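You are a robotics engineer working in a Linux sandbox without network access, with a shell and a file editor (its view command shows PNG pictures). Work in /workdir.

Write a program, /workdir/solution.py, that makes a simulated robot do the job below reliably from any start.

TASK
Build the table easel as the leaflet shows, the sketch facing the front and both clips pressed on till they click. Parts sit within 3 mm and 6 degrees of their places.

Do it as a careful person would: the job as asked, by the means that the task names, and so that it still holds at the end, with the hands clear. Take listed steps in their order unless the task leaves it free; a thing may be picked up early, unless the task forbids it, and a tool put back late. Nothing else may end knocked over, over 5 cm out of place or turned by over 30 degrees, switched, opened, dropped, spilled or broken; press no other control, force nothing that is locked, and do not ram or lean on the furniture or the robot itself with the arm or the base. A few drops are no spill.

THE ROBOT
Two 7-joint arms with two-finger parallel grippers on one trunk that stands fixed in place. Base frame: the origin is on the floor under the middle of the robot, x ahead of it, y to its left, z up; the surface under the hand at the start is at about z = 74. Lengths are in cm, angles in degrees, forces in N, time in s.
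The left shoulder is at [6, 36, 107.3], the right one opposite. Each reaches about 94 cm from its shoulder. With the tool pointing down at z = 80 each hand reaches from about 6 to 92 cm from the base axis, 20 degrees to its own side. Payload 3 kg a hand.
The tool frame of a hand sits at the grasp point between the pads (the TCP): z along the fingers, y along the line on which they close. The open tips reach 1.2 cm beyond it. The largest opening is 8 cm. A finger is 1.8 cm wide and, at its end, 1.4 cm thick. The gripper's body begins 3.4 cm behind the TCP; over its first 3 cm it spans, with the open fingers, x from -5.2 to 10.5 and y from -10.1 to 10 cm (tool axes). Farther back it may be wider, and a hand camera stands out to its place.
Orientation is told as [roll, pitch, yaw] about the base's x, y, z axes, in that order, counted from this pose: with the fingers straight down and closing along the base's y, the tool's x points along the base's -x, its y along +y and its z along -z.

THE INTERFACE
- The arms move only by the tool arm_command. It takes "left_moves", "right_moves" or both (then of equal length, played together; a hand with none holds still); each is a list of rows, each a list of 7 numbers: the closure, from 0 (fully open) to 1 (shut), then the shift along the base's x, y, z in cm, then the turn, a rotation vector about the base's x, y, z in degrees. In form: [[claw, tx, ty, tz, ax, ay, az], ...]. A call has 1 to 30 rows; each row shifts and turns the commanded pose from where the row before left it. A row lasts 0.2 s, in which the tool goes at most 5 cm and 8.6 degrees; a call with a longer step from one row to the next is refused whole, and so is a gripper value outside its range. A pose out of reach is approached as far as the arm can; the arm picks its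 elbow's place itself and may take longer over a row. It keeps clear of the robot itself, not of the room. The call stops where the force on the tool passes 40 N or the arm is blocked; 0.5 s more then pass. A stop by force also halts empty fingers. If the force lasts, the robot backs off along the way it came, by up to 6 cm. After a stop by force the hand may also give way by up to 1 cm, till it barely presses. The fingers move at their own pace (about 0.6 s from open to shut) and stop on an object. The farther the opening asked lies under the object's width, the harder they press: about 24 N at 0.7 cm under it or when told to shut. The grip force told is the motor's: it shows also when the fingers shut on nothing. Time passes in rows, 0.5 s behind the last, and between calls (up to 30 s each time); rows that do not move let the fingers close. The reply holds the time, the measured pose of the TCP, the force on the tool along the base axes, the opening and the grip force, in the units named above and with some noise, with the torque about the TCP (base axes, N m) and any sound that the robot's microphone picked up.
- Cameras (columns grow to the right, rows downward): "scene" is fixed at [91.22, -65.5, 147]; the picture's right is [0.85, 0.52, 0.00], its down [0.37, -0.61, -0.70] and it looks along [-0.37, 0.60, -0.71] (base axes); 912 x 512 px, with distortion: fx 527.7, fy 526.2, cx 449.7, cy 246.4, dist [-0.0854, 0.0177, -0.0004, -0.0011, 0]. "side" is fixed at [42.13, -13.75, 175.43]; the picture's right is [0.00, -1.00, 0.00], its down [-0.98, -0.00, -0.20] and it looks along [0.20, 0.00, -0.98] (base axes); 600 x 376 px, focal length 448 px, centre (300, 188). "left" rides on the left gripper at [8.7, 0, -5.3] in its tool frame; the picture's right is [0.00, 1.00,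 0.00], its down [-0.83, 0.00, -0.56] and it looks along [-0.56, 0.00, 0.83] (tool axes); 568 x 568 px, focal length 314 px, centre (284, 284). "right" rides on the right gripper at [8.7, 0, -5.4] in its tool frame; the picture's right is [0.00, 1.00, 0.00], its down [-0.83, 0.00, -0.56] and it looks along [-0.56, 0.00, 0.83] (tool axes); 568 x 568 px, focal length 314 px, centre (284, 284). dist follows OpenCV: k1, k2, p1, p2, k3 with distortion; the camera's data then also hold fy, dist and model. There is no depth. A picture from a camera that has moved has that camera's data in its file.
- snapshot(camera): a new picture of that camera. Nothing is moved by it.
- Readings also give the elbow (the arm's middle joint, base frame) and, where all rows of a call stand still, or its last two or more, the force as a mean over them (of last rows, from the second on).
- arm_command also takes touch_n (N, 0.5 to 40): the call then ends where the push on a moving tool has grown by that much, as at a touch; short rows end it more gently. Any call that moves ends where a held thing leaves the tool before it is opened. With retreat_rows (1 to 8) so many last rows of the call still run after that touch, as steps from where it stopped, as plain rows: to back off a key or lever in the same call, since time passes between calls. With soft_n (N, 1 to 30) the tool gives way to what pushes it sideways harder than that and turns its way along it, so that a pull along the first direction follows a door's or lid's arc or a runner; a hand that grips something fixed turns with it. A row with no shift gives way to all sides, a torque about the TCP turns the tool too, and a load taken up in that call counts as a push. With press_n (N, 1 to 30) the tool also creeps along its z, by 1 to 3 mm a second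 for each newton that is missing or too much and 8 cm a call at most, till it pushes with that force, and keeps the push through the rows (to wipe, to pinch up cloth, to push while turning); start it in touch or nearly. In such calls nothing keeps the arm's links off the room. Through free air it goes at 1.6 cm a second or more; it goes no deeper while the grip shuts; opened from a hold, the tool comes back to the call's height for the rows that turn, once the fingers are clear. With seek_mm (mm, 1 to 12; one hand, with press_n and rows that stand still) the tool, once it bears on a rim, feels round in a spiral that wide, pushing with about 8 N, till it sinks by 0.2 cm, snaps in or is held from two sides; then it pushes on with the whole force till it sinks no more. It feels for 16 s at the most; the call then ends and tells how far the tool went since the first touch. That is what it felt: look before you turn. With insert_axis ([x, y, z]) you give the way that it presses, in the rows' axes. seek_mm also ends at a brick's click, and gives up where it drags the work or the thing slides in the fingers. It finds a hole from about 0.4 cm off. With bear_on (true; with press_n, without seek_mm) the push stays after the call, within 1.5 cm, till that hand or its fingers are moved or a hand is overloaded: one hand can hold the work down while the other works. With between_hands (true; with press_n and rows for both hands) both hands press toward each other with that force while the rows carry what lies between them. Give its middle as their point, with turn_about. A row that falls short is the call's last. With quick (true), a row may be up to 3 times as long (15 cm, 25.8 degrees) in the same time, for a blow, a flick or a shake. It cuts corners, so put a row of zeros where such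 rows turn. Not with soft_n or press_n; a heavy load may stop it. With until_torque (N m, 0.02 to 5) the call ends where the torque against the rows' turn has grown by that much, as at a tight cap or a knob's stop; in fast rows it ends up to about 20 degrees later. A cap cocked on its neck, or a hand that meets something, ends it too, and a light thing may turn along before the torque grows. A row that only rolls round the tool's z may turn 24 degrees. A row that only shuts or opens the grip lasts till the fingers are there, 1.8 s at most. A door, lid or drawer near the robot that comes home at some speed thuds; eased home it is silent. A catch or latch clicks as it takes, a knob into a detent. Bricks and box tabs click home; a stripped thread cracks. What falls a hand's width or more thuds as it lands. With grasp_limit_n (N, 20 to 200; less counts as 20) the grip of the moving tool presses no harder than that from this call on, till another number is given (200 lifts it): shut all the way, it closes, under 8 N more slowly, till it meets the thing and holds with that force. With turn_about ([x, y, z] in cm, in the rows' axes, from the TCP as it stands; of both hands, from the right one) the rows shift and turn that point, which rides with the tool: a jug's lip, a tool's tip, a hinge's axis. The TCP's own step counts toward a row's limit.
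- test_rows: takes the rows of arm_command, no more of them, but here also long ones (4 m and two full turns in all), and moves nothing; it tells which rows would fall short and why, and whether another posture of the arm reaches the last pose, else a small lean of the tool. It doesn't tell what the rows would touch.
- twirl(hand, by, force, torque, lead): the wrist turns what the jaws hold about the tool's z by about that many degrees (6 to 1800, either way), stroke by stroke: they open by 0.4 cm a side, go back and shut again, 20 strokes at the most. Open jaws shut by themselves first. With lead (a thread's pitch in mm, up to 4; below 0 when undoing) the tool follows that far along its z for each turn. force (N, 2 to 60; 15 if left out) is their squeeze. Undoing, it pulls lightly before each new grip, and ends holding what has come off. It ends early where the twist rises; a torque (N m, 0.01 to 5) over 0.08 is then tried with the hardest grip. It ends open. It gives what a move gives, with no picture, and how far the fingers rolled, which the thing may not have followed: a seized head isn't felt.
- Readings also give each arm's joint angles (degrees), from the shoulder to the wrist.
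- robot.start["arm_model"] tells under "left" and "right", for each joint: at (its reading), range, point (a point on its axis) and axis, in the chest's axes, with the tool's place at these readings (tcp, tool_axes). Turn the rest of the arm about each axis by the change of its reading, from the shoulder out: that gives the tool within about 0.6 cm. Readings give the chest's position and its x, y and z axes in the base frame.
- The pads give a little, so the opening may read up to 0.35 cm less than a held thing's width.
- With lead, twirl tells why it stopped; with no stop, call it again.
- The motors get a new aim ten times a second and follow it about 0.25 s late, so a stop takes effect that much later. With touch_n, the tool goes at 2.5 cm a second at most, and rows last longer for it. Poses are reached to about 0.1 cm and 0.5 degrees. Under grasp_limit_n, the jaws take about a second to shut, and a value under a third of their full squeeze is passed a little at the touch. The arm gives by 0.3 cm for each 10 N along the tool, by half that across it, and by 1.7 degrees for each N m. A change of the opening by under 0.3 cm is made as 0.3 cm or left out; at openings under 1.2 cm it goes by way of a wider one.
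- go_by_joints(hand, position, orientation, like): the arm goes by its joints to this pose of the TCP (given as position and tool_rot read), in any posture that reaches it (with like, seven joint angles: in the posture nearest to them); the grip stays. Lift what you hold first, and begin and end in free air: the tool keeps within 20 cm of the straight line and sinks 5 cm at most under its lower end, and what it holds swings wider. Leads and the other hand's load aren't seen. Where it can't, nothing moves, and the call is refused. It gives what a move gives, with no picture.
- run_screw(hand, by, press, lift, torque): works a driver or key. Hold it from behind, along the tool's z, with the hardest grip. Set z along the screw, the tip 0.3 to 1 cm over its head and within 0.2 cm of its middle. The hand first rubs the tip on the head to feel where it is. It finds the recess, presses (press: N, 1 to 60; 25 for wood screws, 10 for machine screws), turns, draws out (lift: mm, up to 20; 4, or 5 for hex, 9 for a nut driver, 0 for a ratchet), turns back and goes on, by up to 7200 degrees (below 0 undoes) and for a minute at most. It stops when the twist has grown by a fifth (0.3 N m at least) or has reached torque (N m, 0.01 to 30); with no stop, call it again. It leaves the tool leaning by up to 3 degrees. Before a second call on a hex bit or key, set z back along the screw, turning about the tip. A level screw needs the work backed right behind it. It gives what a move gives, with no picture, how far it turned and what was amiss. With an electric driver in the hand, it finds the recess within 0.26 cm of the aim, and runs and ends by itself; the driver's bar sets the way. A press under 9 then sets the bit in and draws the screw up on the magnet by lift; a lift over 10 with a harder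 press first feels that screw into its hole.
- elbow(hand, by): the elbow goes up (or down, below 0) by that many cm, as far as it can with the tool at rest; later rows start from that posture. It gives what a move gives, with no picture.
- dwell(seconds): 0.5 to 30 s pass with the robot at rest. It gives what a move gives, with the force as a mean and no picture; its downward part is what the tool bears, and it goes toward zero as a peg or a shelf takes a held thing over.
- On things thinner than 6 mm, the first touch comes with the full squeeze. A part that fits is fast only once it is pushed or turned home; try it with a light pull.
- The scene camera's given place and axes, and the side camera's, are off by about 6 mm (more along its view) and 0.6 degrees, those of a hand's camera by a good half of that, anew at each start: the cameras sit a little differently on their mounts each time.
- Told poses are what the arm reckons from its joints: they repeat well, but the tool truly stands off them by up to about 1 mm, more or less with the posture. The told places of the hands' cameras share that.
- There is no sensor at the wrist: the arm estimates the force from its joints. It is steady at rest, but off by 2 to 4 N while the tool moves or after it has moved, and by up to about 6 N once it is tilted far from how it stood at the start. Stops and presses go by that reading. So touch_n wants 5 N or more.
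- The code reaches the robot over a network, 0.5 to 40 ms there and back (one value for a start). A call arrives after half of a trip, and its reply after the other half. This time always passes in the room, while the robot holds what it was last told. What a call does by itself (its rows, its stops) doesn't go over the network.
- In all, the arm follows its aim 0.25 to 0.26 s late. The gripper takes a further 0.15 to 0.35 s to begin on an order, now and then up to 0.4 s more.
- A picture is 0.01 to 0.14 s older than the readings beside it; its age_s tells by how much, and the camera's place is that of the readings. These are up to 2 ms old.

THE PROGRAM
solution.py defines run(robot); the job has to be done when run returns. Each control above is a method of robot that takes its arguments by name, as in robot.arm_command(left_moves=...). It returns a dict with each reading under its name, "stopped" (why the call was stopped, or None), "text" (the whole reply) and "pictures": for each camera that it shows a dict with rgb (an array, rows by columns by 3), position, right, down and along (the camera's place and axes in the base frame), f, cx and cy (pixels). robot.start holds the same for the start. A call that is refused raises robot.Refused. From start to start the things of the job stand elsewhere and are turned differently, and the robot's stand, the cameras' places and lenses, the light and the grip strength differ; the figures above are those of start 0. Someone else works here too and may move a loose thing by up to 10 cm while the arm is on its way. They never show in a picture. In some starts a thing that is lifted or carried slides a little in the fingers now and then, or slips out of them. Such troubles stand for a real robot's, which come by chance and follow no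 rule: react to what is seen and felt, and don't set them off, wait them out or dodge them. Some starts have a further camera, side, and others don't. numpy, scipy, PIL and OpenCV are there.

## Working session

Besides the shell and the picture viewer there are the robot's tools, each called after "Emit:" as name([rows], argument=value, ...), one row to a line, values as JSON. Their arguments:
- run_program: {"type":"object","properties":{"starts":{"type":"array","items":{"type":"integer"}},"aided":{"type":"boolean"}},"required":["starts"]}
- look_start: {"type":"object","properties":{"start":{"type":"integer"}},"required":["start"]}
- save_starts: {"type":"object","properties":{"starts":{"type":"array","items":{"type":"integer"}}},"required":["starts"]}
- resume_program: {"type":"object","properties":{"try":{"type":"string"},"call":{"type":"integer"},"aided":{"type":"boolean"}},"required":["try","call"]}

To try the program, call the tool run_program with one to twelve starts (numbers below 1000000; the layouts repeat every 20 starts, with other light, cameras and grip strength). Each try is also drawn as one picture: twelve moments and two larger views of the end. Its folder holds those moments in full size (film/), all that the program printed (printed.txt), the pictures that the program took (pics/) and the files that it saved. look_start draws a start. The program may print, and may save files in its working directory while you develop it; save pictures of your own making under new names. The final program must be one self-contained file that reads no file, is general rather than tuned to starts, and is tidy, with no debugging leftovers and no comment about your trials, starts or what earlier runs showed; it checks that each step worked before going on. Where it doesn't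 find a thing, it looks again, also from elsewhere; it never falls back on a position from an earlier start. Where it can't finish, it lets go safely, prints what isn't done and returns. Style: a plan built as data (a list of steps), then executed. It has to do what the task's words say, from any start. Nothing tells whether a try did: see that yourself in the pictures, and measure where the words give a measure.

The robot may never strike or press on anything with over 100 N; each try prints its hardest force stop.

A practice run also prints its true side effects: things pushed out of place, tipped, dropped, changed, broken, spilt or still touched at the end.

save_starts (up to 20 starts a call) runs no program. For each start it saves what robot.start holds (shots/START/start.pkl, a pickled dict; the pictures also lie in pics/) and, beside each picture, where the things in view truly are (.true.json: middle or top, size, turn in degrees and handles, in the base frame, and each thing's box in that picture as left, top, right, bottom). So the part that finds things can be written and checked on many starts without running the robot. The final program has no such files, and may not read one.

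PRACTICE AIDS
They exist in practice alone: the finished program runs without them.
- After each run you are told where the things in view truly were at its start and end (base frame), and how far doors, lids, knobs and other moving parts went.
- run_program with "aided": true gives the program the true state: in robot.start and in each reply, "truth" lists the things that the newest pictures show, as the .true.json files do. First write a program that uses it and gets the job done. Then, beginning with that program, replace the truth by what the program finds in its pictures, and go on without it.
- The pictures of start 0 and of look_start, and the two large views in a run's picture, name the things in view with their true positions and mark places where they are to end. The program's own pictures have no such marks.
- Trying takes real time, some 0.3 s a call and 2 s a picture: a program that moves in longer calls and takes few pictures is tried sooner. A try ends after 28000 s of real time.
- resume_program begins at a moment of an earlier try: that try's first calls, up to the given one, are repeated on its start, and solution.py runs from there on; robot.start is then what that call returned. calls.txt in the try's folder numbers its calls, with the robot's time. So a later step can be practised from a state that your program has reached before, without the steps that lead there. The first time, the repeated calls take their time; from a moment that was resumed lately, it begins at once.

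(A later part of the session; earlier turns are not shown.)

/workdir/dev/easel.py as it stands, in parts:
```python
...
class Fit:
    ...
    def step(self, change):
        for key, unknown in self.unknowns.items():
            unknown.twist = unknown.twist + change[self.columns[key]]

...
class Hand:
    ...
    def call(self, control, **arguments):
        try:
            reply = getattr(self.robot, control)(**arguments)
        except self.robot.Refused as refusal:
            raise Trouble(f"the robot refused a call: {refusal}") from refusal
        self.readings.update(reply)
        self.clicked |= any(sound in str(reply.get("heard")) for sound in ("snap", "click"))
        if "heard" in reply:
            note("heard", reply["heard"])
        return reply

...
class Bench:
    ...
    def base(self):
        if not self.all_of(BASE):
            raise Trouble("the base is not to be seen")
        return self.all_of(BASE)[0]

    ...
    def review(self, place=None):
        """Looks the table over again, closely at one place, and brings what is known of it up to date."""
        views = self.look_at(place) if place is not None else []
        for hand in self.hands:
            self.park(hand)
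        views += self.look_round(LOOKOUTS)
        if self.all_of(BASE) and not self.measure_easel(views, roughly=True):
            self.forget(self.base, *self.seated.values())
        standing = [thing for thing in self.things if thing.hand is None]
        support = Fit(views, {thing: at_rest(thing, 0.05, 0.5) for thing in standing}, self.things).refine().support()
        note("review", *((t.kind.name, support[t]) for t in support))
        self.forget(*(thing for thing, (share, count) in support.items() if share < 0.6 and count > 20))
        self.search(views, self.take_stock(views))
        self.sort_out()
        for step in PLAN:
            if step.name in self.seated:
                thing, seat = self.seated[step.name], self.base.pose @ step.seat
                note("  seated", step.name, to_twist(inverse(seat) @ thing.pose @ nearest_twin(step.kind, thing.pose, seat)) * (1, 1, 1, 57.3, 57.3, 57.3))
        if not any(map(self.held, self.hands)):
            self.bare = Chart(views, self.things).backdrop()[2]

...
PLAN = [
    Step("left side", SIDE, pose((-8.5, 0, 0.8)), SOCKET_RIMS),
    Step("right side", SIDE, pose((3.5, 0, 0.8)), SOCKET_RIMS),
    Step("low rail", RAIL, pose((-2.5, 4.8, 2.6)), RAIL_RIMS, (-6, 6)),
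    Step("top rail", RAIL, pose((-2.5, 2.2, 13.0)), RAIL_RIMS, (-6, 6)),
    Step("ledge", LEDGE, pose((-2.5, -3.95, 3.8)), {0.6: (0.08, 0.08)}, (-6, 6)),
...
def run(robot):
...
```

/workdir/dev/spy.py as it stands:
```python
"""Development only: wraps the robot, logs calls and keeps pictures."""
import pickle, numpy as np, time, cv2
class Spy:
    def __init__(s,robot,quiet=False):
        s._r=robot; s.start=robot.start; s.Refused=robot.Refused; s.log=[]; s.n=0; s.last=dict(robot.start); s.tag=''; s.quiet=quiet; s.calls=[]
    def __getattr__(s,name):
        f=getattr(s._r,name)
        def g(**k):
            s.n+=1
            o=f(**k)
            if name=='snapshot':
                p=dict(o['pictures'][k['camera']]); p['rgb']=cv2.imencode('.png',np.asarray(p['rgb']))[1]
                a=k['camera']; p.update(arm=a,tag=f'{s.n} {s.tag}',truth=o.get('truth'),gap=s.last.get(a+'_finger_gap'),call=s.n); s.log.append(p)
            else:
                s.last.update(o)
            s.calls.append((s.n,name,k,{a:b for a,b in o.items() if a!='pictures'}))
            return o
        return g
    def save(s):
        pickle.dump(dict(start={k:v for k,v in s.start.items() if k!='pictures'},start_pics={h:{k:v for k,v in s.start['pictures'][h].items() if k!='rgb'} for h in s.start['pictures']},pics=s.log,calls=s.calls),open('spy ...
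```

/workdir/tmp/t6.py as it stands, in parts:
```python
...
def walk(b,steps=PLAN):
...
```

```bash
cd /workdir; cat src/j_work.py src/k_plan.py
```

```text
# ---------------------------------------------------------------------------- handling the parts

# Offsets along the easel's x and y that are tried in turn when a part bears on a rim, in steps of its play there.
NUDGES = np.array([(0, 0), (0, 0), (1, 0.3), (-1, -0.3), (-0.3, 1), (0.3, -1), (2, -0.5), (-2, 0.5), (0.5, 2), (-0.5, -2),
                   (1.3, 1.3), (-1.3, -1.3), (1.3, -1.3), (-1.3, 1.3), (3.3, 0), (-3.3, 0)])
TILT = 0.7


class Builder(Bench):
    """Carries out the steps of the plan."""

    def __init__(self, robot):
        super().__init__(robot)
        self.in_work = None

    def advance(self, step):
        """Makes the next move of a step: brings its part to the seat, to the other hand or to the table."""
        self.in_work = None
        thing, source, seats, move = self.choose(step)
        self.in_work = thing
        note("way", step.name, move.hand.name, move.grip.tool[:3, 3], move.grip.width, lean(move.site.tool(move.grip)),
             move.site.frame[:3, 3], move.onward and move.onward.tool[:3, 3])
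        self.park(move.hand.partner)
        if thing.hand is None:
            self.take(move.hand, thing, move.grip, source)
        if move.onward:
            self.hand_over(thing, move.site, move.onward)
        elif move.site in seats:
            self.put_in(thing, move.site, step)
        else:
            self.set_down(thing, move.site)

    def choose(self, step):
        """The part to use for a step, where it comes from, its seats, and its next move."""
        held = [thing for thing in self.things if thing.hand]
        if held and held[0].kind is not step.kind:
            return held[0], None, [], self.move_aside(held[0])
        parts = held or [thing for thing in self.all_of(step.kind) if thing not in self.seated.values()]
        if not parts:
            raise Trouble(f"the {step.kind.name} is not to be seen")
        cases, out = [], self.base.pose[:3, :3] @ step.out
        for thing in parts:
            room = self.room(thing)
            source = InHand(thing, room) if held else Site(thing.kind, thing.pose, room, taking=True)
            seats = [Site(step.kind, self.seat(step) @ twin, room, out, max(step.rims) + 0.5) for twin in step.kind.twins]
            cases.append((thing, source, seats))
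        for planner in (lambda thing, source, seats: direct(self.hands, source, seats),
                        lambda thing, source, seats: by_way_of(self.hands, source, seats, self.spots(thing)),
                        lambda thing, source, seats: from_hand_to_hand(self.hands, source, seats)):
            found = [(cost, *case, move) for case in cases for cost, move in planner(*case)]
            if found:
                return min(found, key=lambda entry: entry[0])[1:]
        raise Trouble(f"no grip leads from where the {step.kind.name} is to its seat")

    def move_aside(self, thing):
        """The move that brings a part in a hand to a free spot on the table."""
        found = direct(self.hands, InHand(thing, self.room(thing)), self.spots(thing))
        if not found:
            raise Trouble(f"there is no place to set the {thing.kind.name} down")
        return found[0][1]

    def finish(self):
        """Sets down what is still held and takes the hands clear."""
        for thing in [thing for thing in self.things if thing.hand]:
            hand = thing.hand
            with contextlib.suppress(Trouble):
                self.set_down(thing, self.move_aside(thing).site)
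            if thing.hand:
                with contextlib.suppress(Trouble):
                    hand.move(shifted(hand.tool, (TABLE - hand.tool[2, 3]) * Z), pace=0.5, touch_n=6)
                hand.open_to(thing.grip.width + 1.5)
                self.forget(thing)
                hand.move(hand.tool @ pose(-8 * Z), pace=1, touch_n=15)
        for hand in self.hands:
            with contextlib.suppress(Trouble):
                self.park(hand)

    def recover(self):
        """Gets the hands free after a trouble and finds out how things stand."""
        place = None if self.in_work is None else self.in_work.middle()
        for hand in self.hands:
            hand.stay(2)
            if self.held(hand) and not self.holds(hand):
                self.held(hand).pass_to(None)
                hand.move(shifted(hand.tool, 4 * Z), pace=1, touch_n=15)
        if self.in_work and self.in_work.hand is None:
            self.forget(self.in_work)
        self.review(None if self.in_work and self.in_work.hand else place)

    # ---- taking and letting go

    def holds(self, hand):
        return abs(hand.gap - self.held(hand).grip.width) < min(0.45, 0.7 * self.held(hand).grip.width)

    def check_hold(self, hand):
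        if not self.holds(hand):
            raise Trouble("the part has slipped out")

    def grasp(self, hand, thing, grip, site):
        """Comes up to a part, measuring it on the way, and closes the fingers on it."""
        approach = inverse(site.tool(grip)) @ site.empty_way(grip)[1][-1]
        hand.closure = 1 - site.gap(grip) / WIDEST
        self.travel(hand, site.tool(grip) @ approach)
        if not self.relocate(thing, hand.look()) or apart(thing.kind, thing.pose, site.frame) > 0.6:
            raise Trouble("the part is not where it was")
        goal = thing.pose @ grip.closing
        hand.move(goal @ approach, goal @ pose((0, 0, -3.5)), pace=3)
        if not hand.move(goal, pace=0.5, touch_n=8, settle=1) and self.relocate(thing, hand.look()):
            hand.move(thing.pose @ grip.closing, settle=1)
            hand.open_to(0)
            note("gripped", hand.gap, hand.readings[hand.name + "_grip_force"], hand.force)
            if abs(hand.gap - grip.width) < 0.3:
                thing.frame, thing.hand, thing.grip = inverse(grip.tool), hand, grip
                return
            hand.open_to(site.gap(grip))
        hand.move(goal @ approach, pace=1.5)
        raise Trouble("the fingers did not get round the part")

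    def take(self, hand, thing, grip, site):
        self.grasp(hand, thing, grip, site)
        shift = hand.tool[:3, 3] - site.tool(grip)[:3, 3]
        lifts = [pose(tool[:3, 3] + shift, hand.tool[:3, :3]) for tool in site.loaded_way(grip)[1]]
        hand.move(lifts[0], pace=0.6)
        hand.move(*lifts[1:], pace=3)

    def measure_hold(self, thing, views):
        self.check_hold(thing.hand)
        down = -thing.hand.tool[2, :3] * (1, 0, 1)
        starts = [np.r_[slide * down, 0, np.radians(tip), 0] for slide, tip in (
            (0, 0), (1.1, 0), (2.2, 0), (3.3, 0), (0, 12), (0, -12), (0, 24), (0, -24))]
        return self.refit(thing, views, in_fingers(thing, 0.05, 0.5), *(in_fingers(thing, 0.5, 5, at) for at in starts))

    def let_go(self, hand, grip, site):
        back = inverse(site.tool(grip)) @ site.empty_way(grip)[1][-1]
        start = hand.aim
        hand.open_to(site.gap(grip))
        hand.move(start @ pose((0, 0, -2.5)), pace=0.8)
        hand.move(start @ back, pace=3, settle=1)

    def set_down(self, thing, site):
        hand, grip = thing.hand, thing.grip
        self.travel(hand, site.loaded_way(grip)[1][-1])
        self.measure_hold(thing, [hand.look()])
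        goal = site.frame @ inverse(thing.frame)
        hand.move(shifted(goal, 1.2 * Z), pace=2)
        hand.move(shifted(goal, -0.2 * Z), pace=0.15, touch_n=6, settle=1)
        thing.hand, thing.frame = None, site.frame
        self.let_go(hand, grip, site)
        if not self.relocate(thing, hand.look()):
            raise Trouble("the part did not stay where it was set down")

    def hand_over(self, thing, site, onward):
        giver, taker, grip = thing.hand, thing.hand.partner, thing.grip
        self.travel(giver, site.tool(grip))
        self.measure_hold(thing, [giver.look()])
        thing.pass_to(None)
        try:
            meeting = Site(thing.kind, thing.pose, self.with_arm(site.room, giver), taking=True)
            if meeting.cost(taker, onward, loaded=False) == np.inf:
                raise Trouble("the hands have no room to meet")
            self.grasp(taker, thing, onward, meeting)
        except Trouble:
            thing.pass_to(giver)
            raise
        self.let_go(giver, grip, Site(thing.kind, site.frame, site.room))
        self.park(giver)

    # ---- putting in

    def put_in(self, thing, site, step):
        hand = thing.hand
        fitting = Fitting(self, thing, step, site)
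        grip, site = fitting.line_up()
        try:
            fitting.feed()
        except Trouble:
            if not (step.press and hand.clicked):
                if self.holds(hand):
                    hand.move(*site.loaded_way(grip)[1], pace=0.6, touch_n=20)
                raise
        if step.press:
            self.pressed_on.add(step.name)
        thing.pass_to(None)
        self.let_go(hand, grip, site)
        self.check_seat(thing, step, [watcher.look() for watcher in fitting.watchers])

    def check_seat(self, thing, step, views):
        """Makes sure that a part has stayed in its seat after the fingers have left it."""
        self.measure_easel(views)
        support = self.refit(thing, views, loose(thing, 0.1, 1), loose(thing, 0.4, 3))
        seat = self.seat(step)
        note("released", support, to_twist(inverse(seat) @ thing.pose @ nearest_twin(step.kind, thing.pose, seat)) * (1, 1, 1, 57.3, 57.3, 57.3))
        if support < 0.6 or not self.sits(thing, step):
            raise Trouble("the part is not in its seat")
        self.seated[step.name] = thing


class Fitting:
    """One part on its way into its seat, watched by the hand that holds it and, from the side, by the other."""

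    def __init__(self, builder, thing, step, site):
        self.builder, self.thing, self.hand, self.step, self.site = builder, thing, thing.hand, step, site
        self.twin = nearest_twin(step.kind, builder.seat(step), site.frame)
        self.watchers = [self.hand]
        self.seat = self.spread = None

    def measure(self, roughly=False):
        builder, views = self.builder, [watcher.look() for watcher in self.watchers]
        if not builder.measure_easel(views, roughly=roughly):
            raise Trouble("the easel is not where it was")
        builder.measure_hold(self.thing, views)
        builder.measure_easel(views, self.thing)
        self.seat = builder.seat(self.step)
        planned, actual = builder.bearings(self.step)
        along = apply(inverse(builder.base.pose @ self.step.seat), planned)[:, 0]
        self.spread = np.polyfit(along, apply(inverse(self.seat), actual)[:, 0] - along, 1)[0]
        note("at", self.heights(), self.miss(), 12 * self.spread)

    def miss(self):
        part = self.thing.pose @ inverse(self.twin)
        return np.array([apply(inverse(self.seat) @ part, (x, 0, 0))[:2] - (x * (1 + self.spread), 0) for x in self.step.notches])

    def heights(self, tool=None):
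        """How far the part's notches, or its foot, stand above their places."""
        part = (self.hand.tool if tool is None else tool) @ self.thing.frame @ inverse(self.twin)
        feet = np.outer(self.step.notches, X)
        return (apply(part, feet) - apply(self.seat, feet)) @ self.site.out

    def tool_for(self, heights, notch=0.0, nudge=(0, 0)):
        """The tool's pose with the notches at these heights, and the one at x = `notch` just over its bearer."""
        tilt = turn(Y, np.degrees((heights[0] - heights[-1]) / 12))
        aside = self.seat[:3, :2] @ np.add(nudge, (notch * self.spread, 0))
        part = shifted(self.seat @ self.step.entry @ pose(axes=tilt), np.mean(heights) * self.site.out + aside)
        return part @ self.twin @ inverse(self.thing.frame)

    def way_in(self):
        """Plans anew for things as they are now; gives the grip and the poses from the seat outward."""
        self.site = Site(self.step.kind, self.seat @ self.twin, self.builder.room(self.thing), self.site.out, self.site.depth)
        for grip in InHand(self.thing, self.site.room).grips:
            if self.site.cost(self.hand, grip) < np.inf:
                return grip, self.site.loaded_way(grip)[1]
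        raise Trouble("there is no room for the hand at the seat")

    def line_up(self):
        """Brings the part to just over its seat; gives the grip as it is now and the site."""
        self.seat = self.builder.seat(self.step)
        self.builder.travel(self.hand, shifted(self.way_in()[1][-1], 3 * Z))
        self.measure(roughly=True)
        self.post_watcher(self.site.tool(self.way_in()[0]))
        self.measure(roughly=True)
        grip, way = self.way_in()
        self.hand.move(way[-1], pace=1.5)
        if self.hand.move(*reversed(way), pace=0.5, touch_n=10, settle=1):
            self.hand.move(way[-1], pace=0.5, touch_n=20)
            raise Trouble("something is in the way")
        return grip, self.site

    def post_watcher(self, lowest):
        """Brings the free hand to where it sees what the holding hand can't: the part's place along the pads."""
        builder, hand, watcher = self.builder, self.hand, self.hand.partner
        posture = hand.chain.solve([lowest], [hand.posture])[0][0]
        room = builder.with_arm(builder.room(), hand).plus(arm_points(hand.chain, posture, lowest, hand.gap))
        hiders = [(thing.kind.solid, thing.pose) for thing in builder.things if thing is not self.thing]
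        hiders += [(GRIPPER, lowest), (fingers(round(hand.gap, 1)), lowest)]
        points = apply(shifted(self.seat, min(self.step.rims) * self.site.out), self.step.kind.outline[::5])
        watcher.closure = 0.0
        for tool in lookouts(watcher, room, hiders, points, lowest[:3, 0]):
            with contextlib.suppress(Trouble):
                builder.travel(watcher, tool)
                watcher.stay()
                self.watchers.append(watcher)
                note("watcher", apply(inverse(self.seat), (tool @ watcher.mount)[:3, 3]), lean(tool))
                return

    def feed(self):
        """Takes the part past the rims of its seat one by one, and then home."""
        step, tries = self.step, Counter()
        self.hand.clicked = False
        while not (step.press and self.hand.clicked):
            self.measure()
            ahead = [rim for rim in step.rims for height in self.heights() if height > rim - 0.15]
            if tries[0] and self.heights().max() < 0.15 and not step.press:
                break
            if tries[len(ahead)] == (len(NUDGES) if ahead else 4):
                raise Trouble("the part does not go in")
            if ahead:
                self.pass_rim(max(ahead), NUDGES[tries[len(ahead)]] * step.rims[max(ahead)])
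            else:
                self.push_home()
            tries[len(ahead)] += 1

    def pass_rim(self, rim, nudge):
        """Lowers the part a little way past a rim. At the last rim it is tilted to enter one notch at a time."""
        hand, notches = self.hand, np.array(self.step.notches)
        outside = self.heights() > rim - 0.15
        first = np.where(outside, self.heights(self.seat @ self.twin @ self.thing.grip.tool), np.inf).argmin()

        def tool_at(height):
            if rim > min(self.step.rims):
                return self.tool_for(np.full(len(notches), height), nudge=nudge)
            heights = np.where(outside, height + TILT, np.clip(height - TILT, 0, rim - 0.3))
            heights[first] = height
            return self.tool_for(heights, notches[first], nudge)

        note("rim", rim, first, nudge)
        if self.heights()[first] < rim + 0.6:
            hand.move(tool_at(rim + 0.8), pace=0.3, touch_n=15)
        for height in (0.6, 0.4, 0.2, -0.35):
            touched = hand.creep(tool_at(rim + height))
            if touched:
                break
        note("down", height, touched, self.heights(), self.miss(), hand.force)

    def push_home(self):
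        """Takes the part right down. A rail or the ledge brings the sides upright on the way."""
        hand, level = self.hand, np.ones(len(self.step.notches))
        planned = inverse(self.seat) @ self.builder.base.pose @ self.step.seat
        sway = planned[0, 3] * (len(level) > 1), 0
        touched = hand.creep(self.tool_for(0.25 * level, nudge=sway)) or hand.creep(self.tool_for(-0.25 * level, nudge=sway), touch_n=9)
        note("home", touched, self.heights(), self.miss(), hand.force, sway)
        for force in self.step.press:
            if not hand.clicked:
                hand.stay(12, press_n=force, insert_axis=[float(v) for v in -self.site.out])
                note("pressed", force, hand.clicked, self.heights(), self.miss(), hand.force)
        if self.step.press and not hand.clicked:
            hand.move(self.tool_for((min(self.step.rims) + 0.6) * level), pace=0.3, touch_n=15)


# ---------------------------------------------------------------------------- the plan

# seat: the part's pose in the base's frame; out: the way in which it comes out of it;
# rims: the heights over the seat at which it can catch, each with the play that it has there along x and y;
# notches: where along its length it bears; entry: how it is held off its seat while it goes in;
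# press: the forces that are tried in turn till it clicks.
Step = namedtuple("Step", "name kind seat rims notches out entry press", defaults=[(0,), Z, np.eye(4), ()])

LEAN = turn(X, -18.6)
BOARD_SEAT = pose((-2.5, -2.66, 5.4), LEAN) @ pose((0, -0.3, 0))
SOCKET_RIMS = {1.2: (0.06, 0.06)}
RAIL_RIMS = {2.8: (0.07, 0.04), 1.4: (0.06, 0.06)}
CLIP_RIMS = {1.4: (0.03, 0.07), 0.5: (0.13, 0)}
PLAN = [
    Step("left side", SIDE, pose((-8.5, 0, 0.8)), SOCKET_RIMS),
    Step("right side", SIDE, pose((3.5, 0, 0.8)), SOCKET_RIMS),
    Step("low rail", RAIL, pose((-2.5, 4.8, 2.6)), RAIL_RIMS, (-6, 6)),
    Step("top rail", RAIL, pose((-2.5, 2.2, 13.0)), RAIL_RIMS, (-6, 6)),
    Step("ledge", LEDGE, pose((-2.5, -3.95, 3.8)), {0.6: (0.08, 0.08)}, (-6, 6)),
    Step("board", BOARD, BOARD_SEAT, {0.7: (0, 0.1)}, entry=pose((0, -0.04, 0), turn(X, 0.7))),
    Step("left clip", CLIP, BOARD_SEAT @ pose((-5.5, 0, 13.6)), CLIP_RIMS, out=LEAN @ Z, press=(18, 30)),
    Step("right clip", CLIP, BOARD_SEAT @ pose((5.5, 0, 13.6)), CLIP_RIMS, out=LEAN @ Z, press=(18, 30)),
    Step("cup", CUP, pose((9.2, 3.0, 0.8)), SOCKET_RIMS),
]
MOST_MOVES = 8


def note(*a):
    pass


def run(robot):
    builder, moves = Builder(robot), Counter()

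    def undone():
        return [step for step in PLAN if step.name not in builder.seated]

    def attempt(work, *arguments):
        try:
            work(*arguments)
        except Trouble as trouble:
            print(f"Looking again, because {trouble}.")
            note("TROUBLE", trouble)
            with contextlib.suppress(Trouble):
                builder.recover()

    attempt(builder.survey)
    while undone() and moves[undone()[0].name] < MOST_MOVES:
        moves[undone()[0].name] += 1
        attempt(builder.advance, undone()[0])
        if not undone():
            attempt(builder.review)
    builder.finish()
    print("Not done: " + ", ".join(step.name for step in undone()) if undone() else "The easel is built.")
```

```bash
cd /workdir; cat dev/devrun.py; cat tmp/t3.py; cat tmp/brief.sh; cat tmp/pics.py; ls dev runs | head -80; cat dev/tools.py
```

```text
import sys,time,traceback,pickle,glob; sys.path.insert(0,'/workdir/dev')
import easel, numpy as np
from spy import Spy
def fmt(a):
    if isinstance(a,np.ndarray): return '['+' '.join(fmt(x) for x in a)+']'
    if isinstance(a,(float,np.floating)):
        s=f'{a:.2f}'.rstrip('0').rstrip('.'); return '0' if s in('-0','') else s
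    if isinstance(a,(tuple,list)): return '('+' '.join(fmt(x) for x in a)+')'
    return str(a)
KINDS={k.name:k for k in easel.KIT}
class P(pickle.Pickler):
    def persistent_id(s,o):
        if isinstance(o,easel.Kind): return o.name
        if isinstance(o,Spy): return 'robot'
        if isinstance(o,easel.View): return 'none'
class U(pickle.Unpickler):
    def persistent_load(s,p): return s.robot if p=='robot' else None if p=='none' else KINDS[p]
def load_state(path,robot=None):
    u=U(open(path,'rb')); u.robot=robot; n,b=u.load()
    b.hands[0].partner,b.hands[1].partner=b.hands[::-1]
    for h in b.hands: h.clicked=False
    b.__dict__.setdefault('pressed_on',set())
    return n,b
class Done(BaseException): pass
def run(robot,f=None,state=None,until=None,most=999):
    robot=Spy(robot); log=open('log.txt','w'); t0=time.time()
    easel.print=lambda *a:(note('PRINT',*a),a[0].startswith('Look') or print(*a))
    def note(*a):
        log.write(f'{robot.n} {robot.last["t"]:.0f}s '+' '.join(fmt(x) for x in a)+'\n'); log.flush()
    easel.note=note
    do=easel.Builder.advance; count=[]
    def logged(self,step,*a):
        self.hands[0].readings.pop('pictures',None)
        count.append(1)
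        if step.name==until or len(count)>most: raise Done
        note('====',step.name); P(open(f'state_{robot.n}.pkl','wb')).dump((robot.n,self)); robot.builder=self
        return do(self,step,*a)
    easel.Builder.advance=logged
    if state:
        robot.n,b=load_state(state,robot)
        robot.last.update(b.hands[0].readings)
        for t in b.things: t.frame=easel.rigid(t.frame)
        def init(self,r): self.__dict__.update(b.__dict__)
        easel.Builder.__init__=init
        survey=easel.Builder.survey; first=[1]
        easel.Builder.survey=lambda self,*a:(first.pop() if first else survey(self,*a))
    try: (f or easel.run)(robot)
    except Done: pass
    except Exception: note(traceback.format_exc()); print(traceback.format_exc()[-300:])
    finally:
        note('real',time.time()-t0); robot.save()
import sys; sys.path.insert(0,'/workdir/dev')
from tools import *
import devrun
def state(run,n):
    _,b=devrun.load_state(f'{run}/state_{n}.pkl')
    d=pickle.load(open(run+'/spy.pkl','rb')); H={h.name:h for h in b.hands}; V={}
    for p in d['pics']:
        p=dict(p); p['rgb']=cv2.imdecode(p['rgb'],1); V[p['call']]=(p,H[p['arm']])
    def view(c):
        for n_,name,k,o in d['calls']:
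            if n_<c and name!='snapshot': b.hands[0].readings.update(o)
        if c not in V: return None
        return View(V[c][0],V[c][1])
    return b,view
#!/bin/bash
# usage: brief.sh NNN
for d in /workdir/runs/$1_start*; do echo "--- $(basename $d)"; python3 - $d/log.txt <<'P'
import sys,re
out=[];cur=None
for l in open(sys.argv[1]):
    w=l.split()
    if len(w)<3 or not w[0].isdigit():
        if re.match(r'\S*(Error|Trouble|Refused)',l): out.append('EXC '+l.strip()[:150])
        continue
    if w[2]=='====': out.append('| '+w[0]+':'+''.join(x[0] for x in w[3:-1])+w[-1][:5])
    elif w[2]=='down': out.append('x' if w[4]=='True' else 'v')
    elif w[2]=='home': out.append('h'+l.split('[')[1].split(']')[0].replace(' ',','))
    elif w[2]=='pressed': out.append('p'+w[3]+w[4][0])
    elif w[2]=='refit': out.append('r')
    elif w[2]=='TROUBLE': out.append('!'+w[0]+'<'+' '.join(w[3:]).replace('stopped in row','row').replace('; the commanded pose is now the measured one','')[:60]+'>')
    elif w[2]=='heard': out.append('~'+' '.join(w[3:])[:30])
    elif w[2]=='PRINT' and w[3]!='Looking': out.append('** '+' '.join(w[3:]))
    elif w[2]=='real': out.append('END '+w[1]+' real '+w[3])
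print(' '.join(out))
P
done
import sys; sys.path.insert(0,'/workdir/dev')
from tools import *
d=pickle.load(open(sys.argv[1]+'/spy.pkl','rb')); want=[int(a) for a in sys.argv[2].split(',')]
sc=float(sys.argv[3]) if len(sys.argv)>3 else 0.7
crop=[int(a) for a in sys.argv[4].split(',')] if len(sys.argv)>4 else None
ims=[]
class V: pass
for p in d['pics']:
    if p['call'] in want:
        v=V(); v.rgb=cv2.imdecode(p['rgb'],1)
        im=overlay(v,[],sc,crop=crop).copy(); cv2.putText(im,str(p['call']),(4,16),0,.6,(0,255,255),2); ims.append(im)
print([p['call'] for p in d['pics'] if min(want)-6<p['call']<max(want)+6])
grid(ims,min(len(ims),max(1,int(1300/ims[0].shape[1]))))
dev:
__pycache__
ba.py
basic.py
build.sh
devrun.py
dims.py
easel.py
exp1.py
exp2.py
exp3.py
exp4.py
rect.py
sheet.py
spy.py
stub.sh
tools.py

runs:
002_start1
003_start1
004_start3
005_start1
006_start1
007_start0
007_start1
007_start2
007_start3
007_start4
007_start5
007_start6
007_start7
007_start8
007_start9
008_start10
008_start11
008_start12
008_start2
008_start6
008_start9
009_start17
010_start17
011_start17
012_start17
013_start17
014_start17
015_start17
016_start17
017_start17
018_start17
019_start1
019_start17
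019_start2
020_start1
021_start0
021_start13
021_start17
021_start2
021_start5
021_start8
022_start13
023_start13
024_start13
025_start13
026_start2
027_start1
027_start13
027_start17
027_start2
027_start4
027_start5
028_start0
028_start10
028_start11
028_start12
028_start14
028_start15
028_start16
028_start3
028_start6
import sys,pickle; sys.path.insert(0,'/workdir/dev')
from easel import *
import easel
class FakeHand:
    def __init__(s,n):
        s.name=n; s.told_mount=pose((8.66,0,-5.37 if n=='left' else -5.41),np.c_[Y,unit(np.array([-.8268,0,-.5625])),unit(np.array([-.5625,0,.8268]))]); s.mount=s.told_mount.copy()
KINDS={'easel base':BASE,'easel side':SIDE,'cross rail':RAIL,'pencil ledge':LEDGE,'drawing board':BOARD,'stump cup':CUP,'board clip':CLIP,'slotted rack':RACK,'board holder':HOLDER}
def truth_things(tr):
    out=[]
    for t in tr:
        if t['name'] in KINDS:
            k=KINDS[t['name']]; R=turn(Z,t['yaw'])@turn(X,t['tilt'])
            out.append(Thing(k,pose(np.array(t['centre'])-R@k.solid.middle,R)))
    return out
def overlay(view,things,scale=1,gain=1.3,crop=None,fit=None):
    im=np.clip(255*(view.rgb/255.)**(1/gain),0,255).astype(np.uint8)[:,:,::-1]
    im=cv2.resize(im,None,fx=scale,fy=scale,interpolation=cv2.INTER_CUBIC)
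    f=fit or Fit([view],{t:loose(t,1,1) for t in things},things) if things else None
    for t in things:
        pts,px,n,e=f.samples(view,t,3.5)
        for p in px:
            q=((p+.5)*scale-.5).round().astype(int); im[q[1],q[0]]=(255,255,0)
            if scale>=2: im[q[1]:q[1]+2,q[0]:q[0]+2]=(255,255,0)
    if crop is not None: im=im[int(crop[1]*scale):int(crop[3]*scale),int(crop[0]*scale):int(crop[2]*scale)]
    return cv2.rotate(im,cv2.ROTATE_180)
def grid(ims,cols,out='/workdir/tmp/a.png'):
    h=max(i.shape[0] for i in ims); w=max(i.shape[1] for i in ims)
    ims=[np.pad(i,((0,h-i.shape[0]),(0,w-i.shape[1]),(0,0))) for i in ims]
    while len(ims)%cols: ims.append(np.zeros_like(ims[0]))
    cv2.imwrite(out,np.vstack([np.hstack(ims[i:i+cols]) for i in range(0,len(ims),cols)]))
def tw(T): t=to_twist(T); return np.r_[t[:3],np.degrees(t[3:])].round(3)
def yaw_of(T): return round(float(np.degrees(np.arctan2(T[1,0],T[0,0]))),2)
np.set_printoptions(suppress=True,linewidth=200)
def load_spy(path):
    d=pickle.load(open(path+'/spy.pkl','rb')); H={n:FakeHand(n) for n in('left','right')}
    for n in H:
        if len(d['start_pics'])>1: H[n].told_mount=inverse(reading_pose(d['start'],n))@camera_pose(d['start_pics'][n]); H[n].mount=H[n].told_mount.copy()
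    V=[]
    for p in d['pics']:
        p=dict(p); p['rgb']=cv2.imdecode(p['rgb'],1); v=View(p,H[p['arm']],p['gap']); v.tag=p['tag']; v.truth=p['truth']; V.append(v)
    return d,H,V
def all_truth(s):
    import json,glob
    out={}
    for f in sorted(glob.glob(f'/workdir/shots/{s}/pics/*.true.json')):
        j=json.load(open(f)); j=j['things'] if isinstance(j,dict) and 'things' in j else j
        for t in j: out[(t['name'],tuple(t['centre']))]=t
    return list(out.values())
```

```bash
cd /workdir; cat > dev/final.py <<'E'
"""Builds solution.py from src, without the development notes."""
import ast,subprocess,sys
subprocess.run(['/workdir/dev/build.sh'])
src=open('/workdir/dev/easel.py').read()
def strip(src):
    tree=ast.parse(src); lines=src.split('\n'); drop=set()
    def isnote(n): return isinstance(n,ast.Expr) and isinstance(n.value,ast.Call) and getattr(n.value.func,'id','')=='note'
    for n in ast.walk(tree):
        if isnote(n): drop|=set(range(n.lineno-1,n.end_lineno))
        if isinstance(n,ast.FunctionDef) and n.name in('note','miss'):
            drop|=set(range(n.lineno-1,n.end_lineno+(2 if n.name=='note' else 1)))
    for i,l in enumerate(lines):
        if l.rstrip().endswith('# dev'): drop.add(i)
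    return '\n'.join(l for i,l in enumerate(lines) if i not in drop)
out=strip(src); ast.parse(out)
open(sys.argv[1] if len(sys.argv)>1 else '/workdir/solution.py','w').write(out)
print(len(out.split('\n')),'lines; long:',[i+1 for i,l in enumerate(out.split('\n')) if len(l)>120])
E
python3 - <<'E'
import re
p='/workdir/src/f_arm.py'; s=open(p).read()
s=s.replace('''        if "heard" in reply:
''','''        if "heard" in reply:  # dev
'''); open(p,'w').write(s)
p='/workdir/src/i_bench.py'; s=open(p).read()
s=s.replace('''        for step in PLAN:
            if step.name in self.seated:
                thing, seat = self.seated[step.name], self.base.pose @ step.seat
''','''        for step in PLAN:  # dev
            if step.name in self.seated:  # dev
                thing, seat = self.seated[step.name], self.base.pose @ step.seat  # dev
'''); open(p,'w').write(s)
E
python3 dev/final.py; grep -n "note\|miss(" solution.py; python3 -c "import solution"
```

```text
1961 lines; long: [533, 955, 1264, 1293, 1514, 1568, 1583, 1601, 1640, 1826, 1904]
```

Emit:
run_program(starts=[18,19])

```text
start 18: the program ran to its end; ended at 535 s after 407 calls; force stops 0; side effects: none; picture: runs/029_start18/film.png
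truly, at the start (base frame, cm): easel base middle [59.2, 1.6, 75.0], turned -177.0 degrees; easel side middle [65.9, 28.3, 82.1], turned -84.0 degrees; easel side middle [66.7, 20.3, 82.1], turned -84.0 degrees; cross rail middle [56.4, 23.2, 76.2], turned -84.0 degrees; cross rail middle [42.0, 22.1, 75.4], turned 113.0 degrees; pencil ledge middle [40.7, -2.0, 75.1], turned -100.0 degrees; drawing board middle [69.2, -20.0, 82.2], turned -93.0 degrees; stump cup middle [40.1, -29.5, 77.0], turned -37.0 degrees; board clip middle [62.3, -15.6, 77.9], turned -93.0 degrees; board clip middle [61.8, -23.6, 77.9], turned -93.0 degrees; slotted rack middle [61.3, 23.8, 74.9], turned -84.0 degrees; board holder middle [65.2, -19.7, 76.0], turned -93.0 degrees
truly, at the end (base frame, cm): easel base middle [59.2, 1.6, 75.0], turned -177.0 degrees; easel side middle [67.7, 2.1, 82.3], turned -177.0 degrees; easel side middle [55.7, 1.5, 82.3], turned -177.0 degrees; cross rail middle [61.8, -0.4, 88.4], turned -177.0 degrees; cross rail middle [62.0, -3.0, 78.0], turned -177.0 degrees; pencil ledge middle [61.5, 5.8, 78.9], turned -177.0 degrees; drawing board middle [62.0, 2.4, 86.8], turned -177.0 degrees; stump cup middle [50.1, -1.8, 77.8], turned -177.0 degrees; board clip middle [56.6, -0.3, 93.5], turned -177.0 degrees; board clip middle [67.6, 0.3, 93.5], turned 3.0 degrees; brown mailer left front ear middle [41.1, -57.9, 74.1], turned to -0.0 degrees (shut 90.0, open 0.0); brown mailer left wall top middle [49.6, -54.5, 74.1], turned to 0.0 degrees (shut 90.0, open 0.0); brown mailer left outer wall middle [49.6, -57.5, 74.1], turned to -0.0 degrees (shut 90.0, open 0.0); brown mailer left inner wall middle [49.6, -51.6, 74.1], turned to 0.0 degrees (shut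 90.0, open 0.0); brown mailer front wall middle [41.0, -69.5, 74.1], turned to 0.0 degrees (shut 90.0, open 0.0); brown mailer middle [49.6, -69.5, 74.1], turned -90.0 degrees
truly, parts that move: brown mailer left inner wall turns from 90 (shut) to 0 (open) degrees: 0 at the start, 0 to 0 on the way, 0 at the end; brown mailer left front ear turns from 90 (shut) to 0 (open) degrees: -0 at the start, -0 to -0 on the way, -0 at the end; brown mailer left outer wall turns from 90 (shut) to 0 (open) degrees: -0 at the start, -0 to -0 on the way, -0 at the end; brown mailer left wall top turns from 90 (shut) to 0 (open) degrees: 0 at the start, 0 to 0 on the way, 0 at the end; brown mailer front wall turns from 90 (shut) to 0 (open) degrees: 0 at the start, 0 to 0 on the way, 0 at the end; brown mailer left back ear turns from 90 (shut) to 0 (open) degrees: 0 at the start, 0 to 0 on the way, 0 at the end; brown mailer left lid wing turns from 90 (shut) to 0 (open) degrees: 0 at the start, 0 to 0 on the way, 0 at the end
The easel is built.

start 19: the program ran to its end; ended at 818 s after 560 calls; force stops 0; side effects: none; picture: runs/029_start19/film.png
truly, at the start (base frame, cm): easel base middle [46.7, -0.7, 75.0], turned -91.0 degrees; easel side middle [54.7, 27.2, 82.1], turned -91.0 degrees; easel side middle [54.5, 19.2, 82.1], turned -91.0 degrees; cross rail middle [44.6, 23.3, 76.2], turned -91.0 degrees; cross rail middle [33.2, 8.9, 75.4], turned -74.0 degrees; pencil ledge middle [36.0, -17.6, 75.1], turned -9.0 degrees; drawing board middle [60.1, -31.1, 82.2], turned -107.0 degrees; stump cup middle [29.5, -5.3, 77.0], turned -163.0 degrees; board clip middle [54.4, -25.1, 77.9], turned -107.0 degrees; board clip middle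 [52.0, -32.8, 77.9], turned -107.0 degrees; board holder middle [56.3, -29.9, 76.0], turned -107.0 degrees; eraser pack middle [57.0, -47.0, 74.9], turned -83.0 degrees; slotted rack middle [49.6, 23.2, 74.9], turned -91.0 degrees; easel leaflet middle [78.5, 2.8, 87.3], turned -87.0 degrees; brown mailer left inner wall middle [39.6, -51.6, 74.1], turned to 0.0 degrees (shut 90.0, open 0.0); brown mailer left wall top middle [39.6, -54.5, 74.1], turned to 0.0 degrees (shut 90.0, open 0.0)
truly, at the end (base frame, cm): easel base middle [46.7, -0.7, 75.0], turned -91.0 degrees; easel side middle [46.7, -4.2, 82.3], turned -91.0 degrees; easel side middle [46.9, 7.8, 82.3], turned -91.0 degrees; cross rail middle [49.0, 1.7, 88.4], turned -91.0 degrees; cross rail middle [51.6, 1.7, 78.0], turned -91.0 degrees; pencil ledge middle [42.8, 1.9, 78.9], turned -91.0 degrees; drawing board middle [46.2, 1.9, 86.8], turned -91.0 degrees; stump cup middle [49.6, -10.0, 77.8], turned 180.0 degrees; board clip middle [48.7, 7.4, 93.5], turned -91.0 degrees; board clip middle [48.5, -3.6, 93.5], turned -91.0 degrees; brown mailer left wall top middle [39.6, -54.5, 74.1], turned to 0.0 degrees (shut 90.0, open 0.0); brown mailer left outer wall middle [39.6, -57.5, 74.1], turned to -0.0 degrees (shut 90.0, open 0.0); brown mailer left front ear middle [31.1, -57.9, 74.1], turned to -0.0 degrees (shut 90.0, open 0.0); brown mailer left inner wall middle [39.6, -51.6, 74.1], turned to 0.0 degrees (shut 90.0, open 0.0); brown mailer left back ear middle [48.0, -57.9, 74.1], turned to 0.0 degrees (shut 90.0, open 0.0); brown mailer middle [39.6, -69.5, 74.1], turned -90.0 degrees
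truly, parts that move: brown mailer left inner wall turns from 90 (shut) to 0 (open) degrees: 0 at the start, 0 to 0 on the way, 0 at the end; brown mailer left wall top turns from 90 (shut) to 0 (open) degrees: 0 at the start, 0 to 0 on the way, 0 at the end; brown mailer left outer wall turns from 90 (shut) to 0 (open) degrees: -0 at the start, -0 to -0 on the way, -0 at the end; brown mailer left front ear turns from 90 (shut) to 0 (open) degrees: -0 at the start, -0 to -0 on the way, -0 at the end; brown mailer left back ear turns from 90 (shut) to 0 (open) degrees: 0 at the start, 0 to 0 on the way, 0 at the end; brown mailer left lid wing turns from 90 (shut) to 0 (open) degrees: 0 at the start, 0 to 0 on the way, 0 at the end; brown mailer front wall turns from 90 (shut) to 0 (open) degrees: 0 at the start, 0 to 0 on the way, 0 at the end; brown mailer back wall turns from 90 (shut) to 0 (open) degrees: -0 at the start, -0 to -0 on the way, -0 at the end
Looking again, because stopped in row 1 (right hand): the held thing left the tool; the commanded pose is now the measured one.
Looking again, because the part is not in its seat.
Looking again, because there is no room for the hand at the seat.
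The easel is built.
```

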